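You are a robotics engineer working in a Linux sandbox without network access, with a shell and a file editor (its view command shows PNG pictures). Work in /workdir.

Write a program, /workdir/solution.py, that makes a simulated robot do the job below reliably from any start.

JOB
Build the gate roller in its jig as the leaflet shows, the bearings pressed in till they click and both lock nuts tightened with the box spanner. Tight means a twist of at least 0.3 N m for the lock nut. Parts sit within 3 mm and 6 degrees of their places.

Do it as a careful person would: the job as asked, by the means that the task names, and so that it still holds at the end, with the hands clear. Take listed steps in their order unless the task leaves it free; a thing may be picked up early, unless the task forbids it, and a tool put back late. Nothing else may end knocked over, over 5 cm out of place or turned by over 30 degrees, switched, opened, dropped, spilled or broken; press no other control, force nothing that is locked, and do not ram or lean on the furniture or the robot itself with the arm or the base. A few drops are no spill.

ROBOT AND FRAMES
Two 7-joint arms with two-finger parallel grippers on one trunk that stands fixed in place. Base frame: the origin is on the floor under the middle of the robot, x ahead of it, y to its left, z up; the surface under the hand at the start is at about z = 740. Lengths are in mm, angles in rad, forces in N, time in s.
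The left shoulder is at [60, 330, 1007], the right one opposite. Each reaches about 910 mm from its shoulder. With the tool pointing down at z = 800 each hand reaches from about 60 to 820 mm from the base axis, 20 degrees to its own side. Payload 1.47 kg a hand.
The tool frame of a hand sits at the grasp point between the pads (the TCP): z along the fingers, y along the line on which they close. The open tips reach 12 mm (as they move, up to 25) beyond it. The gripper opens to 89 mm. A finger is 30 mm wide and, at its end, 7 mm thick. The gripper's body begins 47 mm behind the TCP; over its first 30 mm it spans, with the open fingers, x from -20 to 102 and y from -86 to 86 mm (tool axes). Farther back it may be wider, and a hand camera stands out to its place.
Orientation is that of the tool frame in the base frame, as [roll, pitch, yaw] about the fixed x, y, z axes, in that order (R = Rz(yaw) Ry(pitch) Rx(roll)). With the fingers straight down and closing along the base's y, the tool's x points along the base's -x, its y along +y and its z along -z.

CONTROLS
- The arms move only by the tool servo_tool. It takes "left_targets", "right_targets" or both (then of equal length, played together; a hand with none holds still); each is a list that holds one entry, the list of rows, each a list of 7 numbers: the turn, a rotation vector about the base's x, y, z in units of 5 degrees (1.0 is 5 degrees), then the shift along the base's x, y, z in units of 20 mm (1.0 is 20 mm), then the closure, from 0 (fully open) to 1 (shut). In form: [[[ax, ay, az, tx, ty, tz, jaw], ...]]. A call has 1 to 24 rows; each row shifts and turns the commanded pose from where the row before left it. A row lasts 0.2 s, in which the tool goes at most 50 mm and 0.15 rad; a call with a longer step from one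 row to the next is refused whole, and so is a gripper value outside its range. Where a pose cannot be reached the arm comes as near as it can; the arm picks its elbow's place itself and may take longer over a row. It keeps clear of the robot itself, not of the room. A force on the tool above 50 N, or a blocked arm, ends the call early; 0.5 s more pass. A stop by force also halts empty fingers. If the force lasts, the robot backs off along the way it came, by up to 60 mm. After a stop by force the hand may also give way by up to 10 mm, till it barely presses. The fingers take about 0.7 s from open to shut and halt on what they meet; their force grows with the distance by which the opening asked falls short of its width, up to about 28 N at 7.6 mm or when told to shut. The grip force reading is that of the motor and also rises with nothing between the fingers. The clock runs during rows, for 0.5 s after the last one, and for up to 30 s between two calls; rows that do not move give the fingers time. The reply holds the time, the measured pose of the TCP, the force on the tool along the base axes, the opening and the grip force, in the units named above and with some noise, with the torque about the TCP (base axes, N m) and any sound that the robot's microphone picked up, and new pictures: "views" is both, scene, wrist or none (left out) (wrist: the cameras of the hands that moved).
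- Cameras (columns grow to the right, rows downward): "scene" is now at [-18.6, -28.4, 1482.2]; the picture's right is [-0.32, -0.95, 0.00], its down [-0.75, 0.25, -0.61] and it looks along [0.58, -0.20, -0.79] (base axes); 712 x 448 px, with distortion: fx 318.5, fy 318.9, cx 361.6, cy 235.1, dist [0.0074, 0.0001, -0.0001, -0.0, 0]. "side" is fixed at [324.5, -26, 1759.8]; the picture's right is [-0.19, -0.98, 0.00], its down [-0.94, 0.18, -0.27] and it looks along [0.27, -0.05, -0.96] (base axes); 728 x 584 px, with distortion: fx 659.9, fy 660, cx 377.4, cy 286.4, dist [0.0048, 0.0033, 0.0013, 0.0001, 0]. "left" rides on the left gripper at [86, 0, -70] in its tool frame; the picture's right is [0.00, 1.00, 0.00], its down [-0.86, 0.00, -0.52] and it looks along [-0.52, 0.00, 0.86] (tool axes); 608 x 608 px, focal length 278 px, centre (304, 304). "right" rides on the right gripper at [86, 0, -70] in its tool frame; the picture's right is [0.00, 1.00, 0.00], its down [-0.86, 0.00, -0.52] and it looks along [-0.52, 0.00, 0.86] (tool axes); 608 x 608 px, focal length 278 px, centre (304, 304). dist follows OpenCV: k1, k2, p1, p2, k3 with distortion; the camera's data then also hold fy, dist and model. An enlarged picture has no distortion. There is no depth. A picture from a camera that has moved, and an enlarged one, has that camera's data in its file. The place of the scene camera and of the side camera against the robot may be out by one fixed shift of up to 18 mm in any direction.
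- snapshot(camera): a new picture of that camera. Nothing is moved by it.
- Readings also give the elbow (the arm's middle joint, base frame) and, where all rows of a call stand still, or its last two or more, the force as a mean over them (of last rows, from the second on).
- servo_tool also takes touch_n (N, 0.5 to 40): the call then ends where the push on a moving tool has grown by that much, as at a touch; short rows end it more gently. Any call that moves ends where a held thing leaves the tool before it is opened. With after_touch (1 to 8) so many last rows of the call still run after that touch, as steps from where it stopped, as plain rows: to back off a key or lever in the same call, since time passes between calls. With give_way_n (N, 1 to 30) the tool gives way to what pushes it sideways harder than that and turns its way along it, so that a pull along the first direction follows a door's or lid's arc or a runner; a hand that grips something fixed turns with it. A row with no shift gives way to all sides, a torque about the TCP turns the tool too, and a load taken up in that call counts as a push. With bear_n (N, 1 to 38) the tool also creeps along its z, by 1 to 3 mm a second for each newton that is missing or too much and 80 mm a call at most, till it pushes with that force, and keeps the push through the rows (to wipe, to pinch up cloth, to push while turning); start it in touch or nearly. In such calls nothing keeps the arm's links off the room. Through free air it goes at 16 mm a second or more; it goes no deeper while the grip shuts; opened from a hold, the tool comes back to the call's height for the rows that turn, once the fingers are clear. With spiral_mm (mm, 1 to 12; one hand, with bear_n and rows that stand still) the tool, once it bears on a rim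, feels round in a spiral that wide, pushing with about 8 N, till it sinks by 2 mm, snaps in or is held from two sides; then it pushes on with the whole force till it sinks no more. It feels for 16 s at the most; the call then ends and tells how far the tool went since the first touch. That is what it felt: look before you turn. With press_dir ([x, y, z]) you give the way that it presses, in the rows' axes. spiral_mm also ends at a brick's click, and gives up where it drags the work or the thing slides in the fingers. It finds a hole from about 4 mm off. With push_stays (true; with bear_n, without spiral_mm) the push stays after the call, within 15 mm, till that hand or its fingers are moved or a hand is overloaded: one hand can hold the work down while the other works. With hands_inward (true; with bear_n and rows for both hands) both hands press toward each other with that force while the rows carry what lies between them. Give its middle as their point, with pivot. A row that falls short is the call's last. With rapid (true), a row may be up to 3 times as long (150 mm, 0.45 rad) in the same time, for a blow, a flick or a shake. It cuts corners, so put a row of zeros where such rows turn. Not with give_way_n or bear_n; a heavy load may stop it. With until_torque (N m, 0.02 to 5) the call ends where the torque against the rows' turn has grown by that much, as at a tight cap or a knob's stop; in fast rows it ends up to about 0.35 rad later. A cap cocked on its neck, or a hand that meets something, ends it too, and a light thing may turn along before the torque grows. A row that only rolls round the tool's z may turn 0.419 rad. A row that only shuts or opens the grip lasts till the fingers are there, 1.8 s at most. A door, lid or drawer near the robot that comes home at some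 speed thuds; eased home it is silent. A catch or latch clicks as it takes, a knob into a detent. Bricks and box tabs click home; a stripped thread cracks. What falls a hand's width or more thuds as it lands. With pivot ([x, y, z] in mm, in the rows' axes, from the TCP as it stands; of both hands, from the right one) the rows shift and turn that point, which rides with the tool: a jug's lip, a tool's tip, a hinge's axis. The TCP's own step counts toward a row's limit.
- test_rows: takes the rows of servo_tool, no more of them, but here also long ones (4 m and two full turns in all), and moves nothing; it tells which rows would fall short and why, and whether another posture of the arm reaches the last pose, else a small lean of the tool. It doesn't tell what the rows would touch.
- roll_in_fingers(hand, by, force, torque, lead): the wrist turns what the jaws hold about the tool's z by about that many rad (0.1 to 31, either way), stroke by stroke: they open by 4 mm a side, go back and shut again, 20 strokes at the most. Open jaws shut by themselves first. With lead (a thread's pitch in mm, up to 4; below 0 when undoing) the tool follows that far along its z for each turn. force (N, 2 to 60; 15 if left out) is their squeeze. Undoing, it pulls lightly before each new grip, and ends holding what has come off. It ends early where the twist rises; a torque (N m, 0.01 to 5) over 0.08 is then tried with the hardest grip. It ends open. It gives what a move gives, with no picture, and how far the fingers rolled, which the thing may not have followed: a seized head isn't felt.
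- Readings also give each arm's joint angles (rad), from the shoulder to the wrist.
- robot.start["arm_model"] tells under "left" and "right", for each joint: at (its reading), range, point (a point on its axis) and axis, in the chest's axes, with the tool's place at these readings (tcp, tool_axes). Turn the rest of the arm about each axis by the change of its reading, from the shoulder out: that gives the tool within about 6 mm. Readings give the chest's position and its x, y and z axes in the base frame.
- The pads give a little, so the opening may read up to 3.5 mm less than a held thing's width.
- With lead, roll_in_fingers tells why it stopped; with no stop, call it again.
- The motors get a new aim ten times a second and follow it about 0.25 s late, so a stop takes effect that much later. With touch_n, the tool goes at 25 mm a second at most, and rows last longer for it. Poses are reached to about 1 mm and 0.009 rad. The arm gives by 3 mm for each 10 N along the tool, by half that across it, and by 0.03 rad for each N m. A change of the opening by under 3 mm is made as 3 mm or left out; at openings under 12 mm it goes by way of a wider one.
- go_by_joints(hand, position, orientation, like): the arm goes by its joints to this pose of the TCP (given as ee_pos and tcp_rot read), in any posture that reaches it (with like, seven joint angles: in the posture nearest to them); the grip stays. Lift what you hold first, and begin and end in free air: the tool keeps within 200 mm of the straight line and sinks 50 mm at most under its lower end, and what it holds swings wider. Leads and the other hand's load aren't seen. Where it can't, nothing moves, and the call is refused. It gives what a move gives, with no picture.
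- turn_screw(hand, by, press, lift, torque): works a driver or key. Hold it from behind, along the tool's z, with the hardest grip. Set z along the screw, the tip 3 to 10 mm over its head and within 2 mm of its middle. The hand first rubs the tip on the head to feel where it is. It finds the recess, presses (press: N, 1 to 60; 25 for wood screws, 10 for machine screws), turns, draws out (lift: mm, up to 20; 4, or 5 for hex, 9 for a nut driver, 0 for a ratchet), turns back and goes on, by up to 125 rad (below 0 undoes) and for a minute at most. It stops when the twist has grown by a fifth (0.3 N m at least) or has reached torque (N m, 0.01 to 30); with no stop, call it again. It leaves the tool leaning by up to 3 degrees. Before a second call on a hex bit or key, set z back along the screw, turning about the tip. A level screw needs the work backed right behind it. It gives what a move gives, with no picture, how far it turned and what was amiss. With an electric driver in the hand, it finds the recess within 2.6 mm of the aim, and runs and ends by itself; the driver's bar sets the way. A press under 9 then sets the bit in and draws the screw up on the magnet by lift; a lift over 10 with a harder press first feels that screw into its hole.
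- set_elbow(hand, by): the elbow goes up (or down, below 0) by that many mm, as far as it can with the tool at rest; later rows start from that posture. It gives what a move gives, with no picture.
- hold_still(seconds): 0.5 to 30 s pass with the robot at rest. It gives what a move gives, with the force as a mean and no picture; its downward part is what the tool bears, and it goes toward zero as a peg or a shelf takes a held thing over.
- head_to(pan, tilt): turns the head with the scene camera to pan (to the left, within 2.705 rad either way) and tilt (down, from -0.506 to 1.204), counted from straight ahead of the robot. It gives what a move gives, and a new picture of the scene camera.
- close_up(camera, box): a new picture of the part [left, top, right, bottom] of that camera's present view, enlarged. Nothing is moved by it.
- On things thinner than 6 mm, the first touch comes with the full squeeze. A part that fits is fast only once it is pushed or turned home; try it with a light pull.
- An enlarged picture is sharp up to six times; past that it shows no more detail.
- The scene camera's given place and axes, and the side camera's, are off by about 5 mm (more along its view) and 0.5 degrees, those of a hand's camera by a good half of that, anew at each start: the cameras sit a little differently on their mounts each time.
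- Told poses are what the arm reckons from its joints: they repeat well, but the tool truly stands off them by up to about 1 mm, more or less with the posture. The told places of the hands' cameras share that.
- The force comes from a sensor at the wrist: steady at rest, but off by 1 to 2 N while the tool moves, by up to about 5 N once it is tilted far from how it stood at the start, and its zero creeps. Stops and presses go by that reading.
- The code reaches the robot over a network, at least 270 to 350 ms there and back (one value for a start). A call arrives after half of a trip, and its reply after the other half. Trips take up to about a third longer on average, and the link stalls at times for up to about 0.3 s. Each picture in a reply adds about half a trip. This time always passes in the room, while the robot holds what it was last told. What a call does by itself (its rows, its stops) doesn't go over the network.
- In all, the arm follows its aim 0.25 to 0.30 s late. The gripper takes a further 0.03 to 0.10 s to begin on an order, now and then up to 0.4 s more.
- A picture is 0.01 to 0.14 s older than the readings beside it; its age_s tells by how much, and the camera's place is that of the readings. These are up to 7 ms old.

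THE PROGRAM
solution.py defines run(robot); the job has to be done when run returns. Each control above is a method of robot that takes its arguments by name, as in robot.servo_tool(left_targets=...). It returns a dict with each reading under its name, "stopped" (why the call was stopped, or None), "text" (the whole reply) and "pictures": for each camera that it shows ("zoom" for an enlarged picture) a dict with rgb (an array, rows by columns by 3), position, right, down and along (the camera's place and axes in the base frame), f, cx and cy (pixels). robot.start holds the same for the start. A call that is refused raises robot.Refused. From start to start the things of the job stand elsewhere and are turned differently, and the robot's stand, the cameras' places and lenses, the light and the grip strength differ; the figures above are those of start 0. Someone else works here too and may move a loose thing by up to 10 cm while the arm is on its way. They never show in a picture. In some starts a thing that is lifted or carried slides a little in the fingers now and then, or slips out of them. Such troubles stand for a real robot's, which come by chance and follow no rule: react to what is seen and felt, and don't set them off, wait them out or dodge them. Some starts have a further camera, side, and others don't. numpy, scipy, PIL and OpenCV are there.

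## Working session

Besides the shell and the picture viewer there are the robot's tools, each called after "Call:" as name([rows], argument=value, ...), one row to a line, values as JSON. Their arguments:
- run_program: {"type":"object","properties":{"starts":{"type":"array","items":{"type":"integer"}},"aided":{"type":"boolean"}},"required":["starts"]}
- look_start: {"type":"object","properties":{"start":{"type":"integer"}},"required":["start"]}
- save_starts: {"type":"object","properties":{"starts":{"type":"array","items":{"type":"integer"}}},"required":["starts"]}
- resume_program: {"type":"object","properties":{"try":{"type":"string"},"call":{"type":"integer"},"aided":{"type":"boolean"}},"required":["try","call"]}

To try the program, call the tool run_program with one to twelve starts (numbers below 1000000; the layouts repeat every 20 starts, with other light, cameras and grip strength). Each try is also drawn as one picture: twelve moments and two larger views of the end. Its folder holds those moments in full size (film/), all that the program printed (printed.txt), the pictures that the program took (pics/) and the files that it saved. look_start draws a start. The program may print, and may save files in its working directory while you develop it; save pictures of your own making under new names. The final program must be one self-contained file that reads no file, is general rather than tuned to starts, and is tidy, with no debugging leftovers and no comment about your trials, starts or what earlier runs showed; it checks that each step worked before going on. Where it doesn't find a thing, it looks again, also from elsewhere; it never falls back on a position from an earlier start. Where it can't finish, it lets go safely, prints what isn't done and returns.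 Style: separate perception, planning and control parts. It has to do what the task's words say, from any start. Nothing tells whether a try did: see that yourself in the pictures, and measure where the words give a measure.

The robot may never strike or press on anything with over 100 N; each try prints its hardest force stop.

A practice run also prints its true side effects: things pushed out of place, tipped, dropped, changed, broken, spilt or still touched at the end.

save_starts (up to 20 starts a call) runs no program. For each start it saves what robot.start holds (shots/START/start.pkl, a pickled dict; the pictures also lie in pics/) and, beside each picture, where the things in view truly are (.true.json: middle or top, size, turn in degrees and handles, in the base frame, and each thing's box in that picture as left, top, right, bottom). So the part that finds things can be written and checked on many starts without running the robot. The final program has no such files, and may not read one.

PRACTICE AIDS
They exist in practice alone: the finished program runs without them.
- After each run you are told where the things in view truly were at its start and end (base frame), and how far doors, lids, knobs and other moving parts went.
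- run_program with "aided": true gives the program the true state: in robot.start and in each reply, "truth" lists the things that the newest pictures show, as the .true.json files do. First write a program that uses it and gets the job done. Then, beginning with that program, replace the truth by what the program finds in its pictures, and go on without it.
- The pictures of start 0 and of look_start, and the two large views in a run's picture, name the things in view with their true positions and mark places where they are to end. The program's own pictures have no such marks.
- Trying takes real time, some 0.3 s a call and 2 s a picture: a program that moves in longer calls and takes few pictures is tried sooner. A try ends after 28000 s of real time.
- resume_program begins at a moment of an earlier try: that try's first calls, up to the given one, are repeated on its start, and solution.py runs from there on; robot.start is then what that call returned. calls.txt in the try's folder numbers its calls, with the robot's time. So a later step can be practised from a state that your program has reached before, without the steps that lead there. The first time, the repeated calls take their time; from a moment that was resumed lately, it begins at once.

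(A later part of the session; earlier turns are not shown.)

View /workdir/runs/036_start277/film.png

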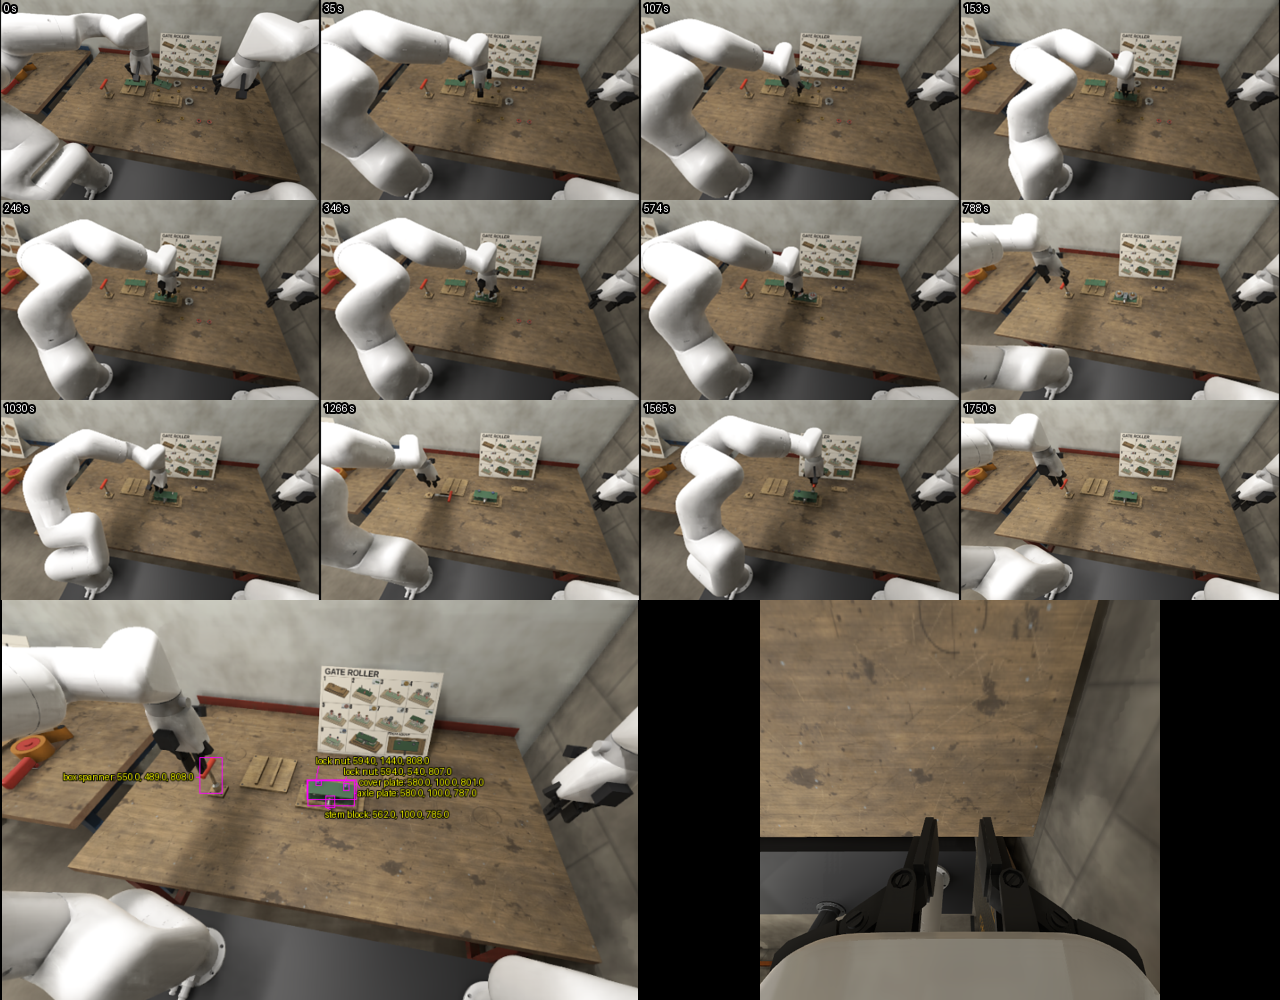

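View /workdir/runs/036_start281/film.png

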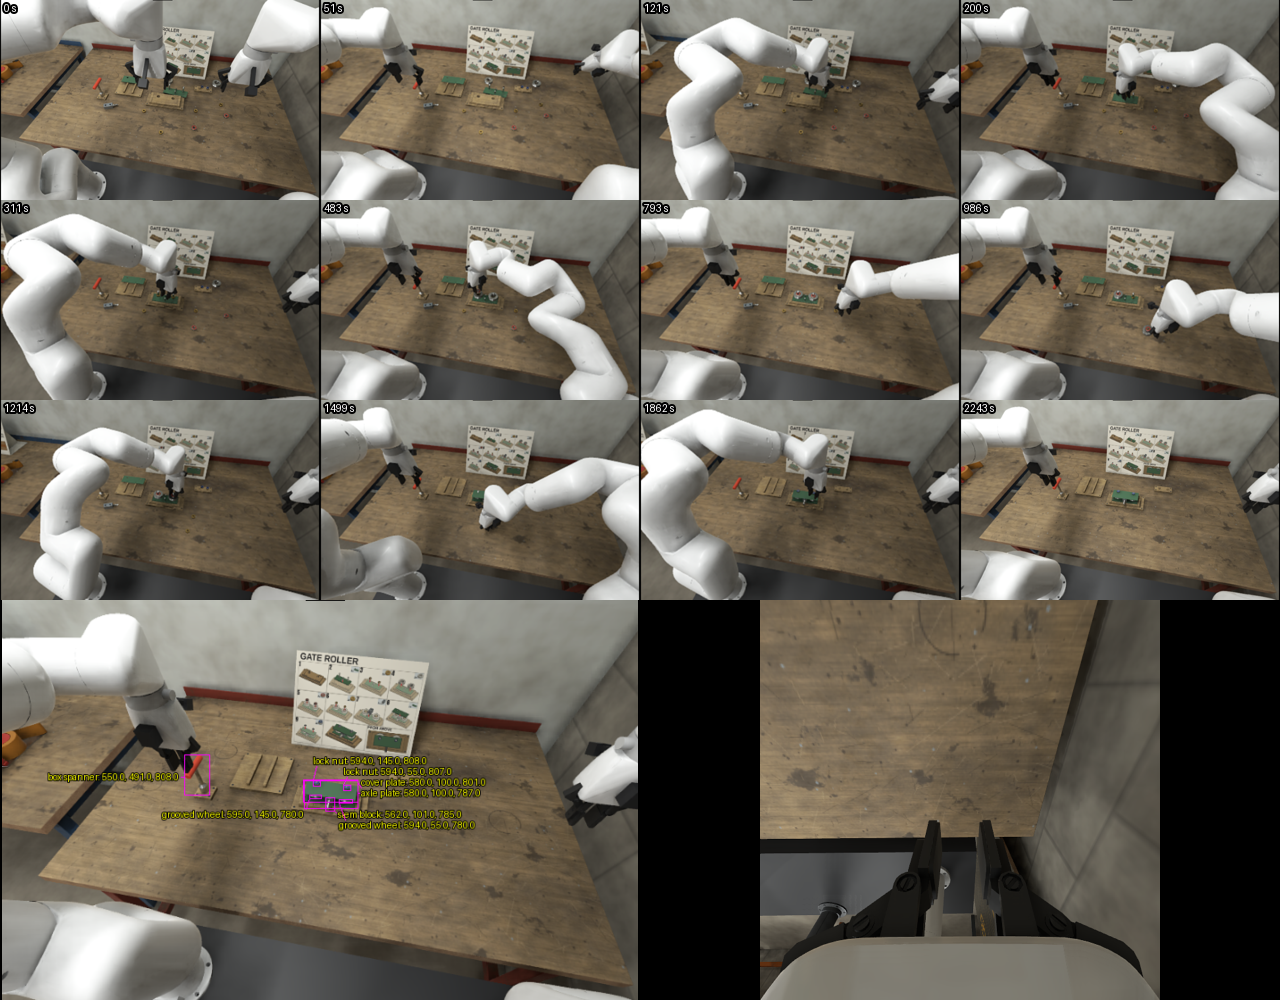

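```bash
cd /workdir && md5sum solution.py && ls runs/036_start277 runs/036_start277/film && ls runs/036_start277/pics | tail -8 && tail -70 runs/036_start277/calls.txt | cut -c1-220; for d in runs/036_*; do echo $d $(grep -c 'left the tool' $d/printed.txt) $(grep -c 'has slipped' $d/printed.txt) $(grep -ci 'click' $d/calls.txt) $(grep -ci 'thud' $d/calls.txt); done
```

```text
93657c0f03698f06300a45dd8343e71e  solution.py
runs/036_start277:
calls.txt
film
film.png
pics
printed.txt
solution.py

runs/036_start277/film:
00_0s.png
01_35s.png
02_107s.png
03_153s.png
04_246s.png
05_346s.png
06_574s.png
07_788s.png
08_1030s.png
09_1266s.png
10_1565s.png
11_1750s.png
757_zoom.json
757_zoom.png
759_zoom.json
759_zoom.png
761_zoom.json
761_zoom.png
763_zoom.json
763_zoom.png
634 1621.8 s servo_tool
635 1623.2 s servo_tool
636 1624.4 s servo_tool
637 1626.7 s servo_tool
638 1633.0 s servo_tool
639 1637.8 s servo_tool
640 1638.2 s close_up
641 1640.9 s servo_tool
642 1641.2 s close_up
643 1643.4 s servo_tool
644 1644.8 s servo_tool
645 1646.3 s servo_tool
646 1647.8 s servo_tool
647 1649.2 s servo_tool
648 1652.7 s servo_tool
649 1660.0 s servo_tool
650 1664.5 s servo_tool
651 1665.8 s servo_tool
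652 1667.1 s servo_tool
653 1668.3 s servo_tool
654 1669.6 s servo_tool
655 1670.9 s servo_tool
656 1672.2 s servo_tool
657 1673.4 s servo_tool
658 1674.7 s servo_tool
659 1676.0 s servo_tool
660 1677.3 s servo_tool
661 1678.7 s servo_tool
662 1679.9 s servo_tool
663 1681.2 s servo_tool
664 1682.6 s servo_tool
665 1683.9 s servo_tool
666 1685.3 s servo_tool
667 1686.6 s servo_tool
668 1687.8 s servo_tool
669 1689.1 s servo_tool
670 1690.3 s servo_tool
671 1691.6 s servo_tool
672 1693.0 s servo_tool
673 1694.2 s servo_tool
674 1695.5 s servo_tool
675 1696.7 s servo_tool
676 1698.1 s servo_tool
677 1699.4 s servo_tool
678 1700.6 s servo_tool
679 1702.0 s servo_tool
680 1703.2 s servo_tool
681 1705.6 s servo_tool
682 1711.9 s servo_tool
683 1713.0 s servo_tool
684 1713.3 s close_up
685 1715.6 s servo_tool
686 1716.0 s close_up
687 1718.1 s servo_tool
688 1722.6 s servo_tool
689 1723.8 s servo_tool
690 1725.3 s servo_tool
691 1727.4 s servo_tool
692 1727.8 s close_up
693 1730.0 s servo_tool
694 1730.3 s close_up
695 1735.4 s servo_tool
696 1735.7 s close_up
697 1738.0 s servo_tool
698 1738.4 s close_up
699 1741.9 s servo_tool
700 1742.3 s close_up
701 1744.5 s servo_tool
702 1744.9 s close_up
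703 1749.5 s servo_tool
runs/036_start272 0 0 0 0
runs/036_start273 2 1 0 0
runs/036_start274 2 0 0 0
runs/036_start275 0 0 0 0
runs/036_start276 3 0 0 0
runs/036_start277 3 0 0 0
runs/036_start278 1 0 0 0
runs/036_start279 0 0 0 0
runs/036_start280 0 0 0 0
runs/036_start281 3 2 0 0
runs/036_start282 1 0 0 0
runs/036_start283 0 0 0 0
```

```bash
cd /workdir && grep -n -i -B1 -A4 'park' solution.py | head -70; cmp solution.py runs/036_start283/solution.py && echo same_as_run; grep -n -E '^\s*(import|from) ' solution.py; grep -n -i -E 'truth|open\(|pickle|imwrite|np\.save|start [0-9]|trial|debug|TODO' solution.py
```

```text
1437-
1438:PARKED = {side: Pose([430, sign * 420, 1000], tool_axes(0)) for side, sign in SIGNS.items()}
1439-ELBOW_UP = [0, -0.3, 0, 2.2, 0, 1.2, 0]
1440-
1441-
1442-class Trouble(Exception):
--
1491-    @property
1492:    def is_parked(self):
1493:        return self.pose.is_near(PARKED[self.side], 30, 0.3)
1494-
1495-    @property
1496-    def is_contorted(self):
1497-        """Whether the elbow or the wrist has wandered from the posture that the planning counts on."""
--
1529-    def unfold(self):
1530:        """Goes by the joints to the parking place, into the posture from which all other moves start."""
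1531:        self.call("go_by_joints", hand=self.side, position=PARKED[self.side].p.tolist(), orientation=[np.pi, 0, 0], like=ELBOW_UP)
1532-
1533-    def lift_elbow(self):
1534-        self.call("set_elbow", hand=self.side, by=300)
1535-
--
1627-
1628:    def park(self, arm):
1629:        if not arm.is_parked:
1630:            self.travel(arm, PARKED[arm.side])
1631-        if arm.is_contorted:
1632-            arm.unfold()
1633-
1634-    def use(self, side):
1635:        """An arm in good posture, with the other one parked out of its way."""
1636-        for arm in self.arms.values():
1637-            if arm.side != side or arm.is_contorted:
1638:                self.park(arm)
1639-        return self.arms.get(side)
1640-
1641-
1642-class Lookout:
--
1914-        for arm in self.cell.arms.values():
1915:            if not arm.is_parked:
1916-                arm.feel((drawn_in(arm.side, backed_off(arm.pose, APPROACH)), 5.0), touch=14)
1917-            if arm.load is not None and arm.opening < 3.0:
1918-                lost, arm.grip, arm.load = arm.held, None, None
1919-                lost.pose = Pose([*lost.pose.p[:2], self.scene.level_under(lost.pose.p) + lost.kind.height])
--
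2206-    def withdraw(self):
2207:        """Leaves both hands empty and parked."""
2208-        if self.cell.holder() is not None:
2209-            self.handler.recover()
2210-        self.cell.use(None)
2211-        return True
same_as_run
7:import functools
8:import itertools
10:import cv2
11:import numpy as np
12:from scipy.optimize import least_squares
13:from scipy.spatial.transform import Rotation
```

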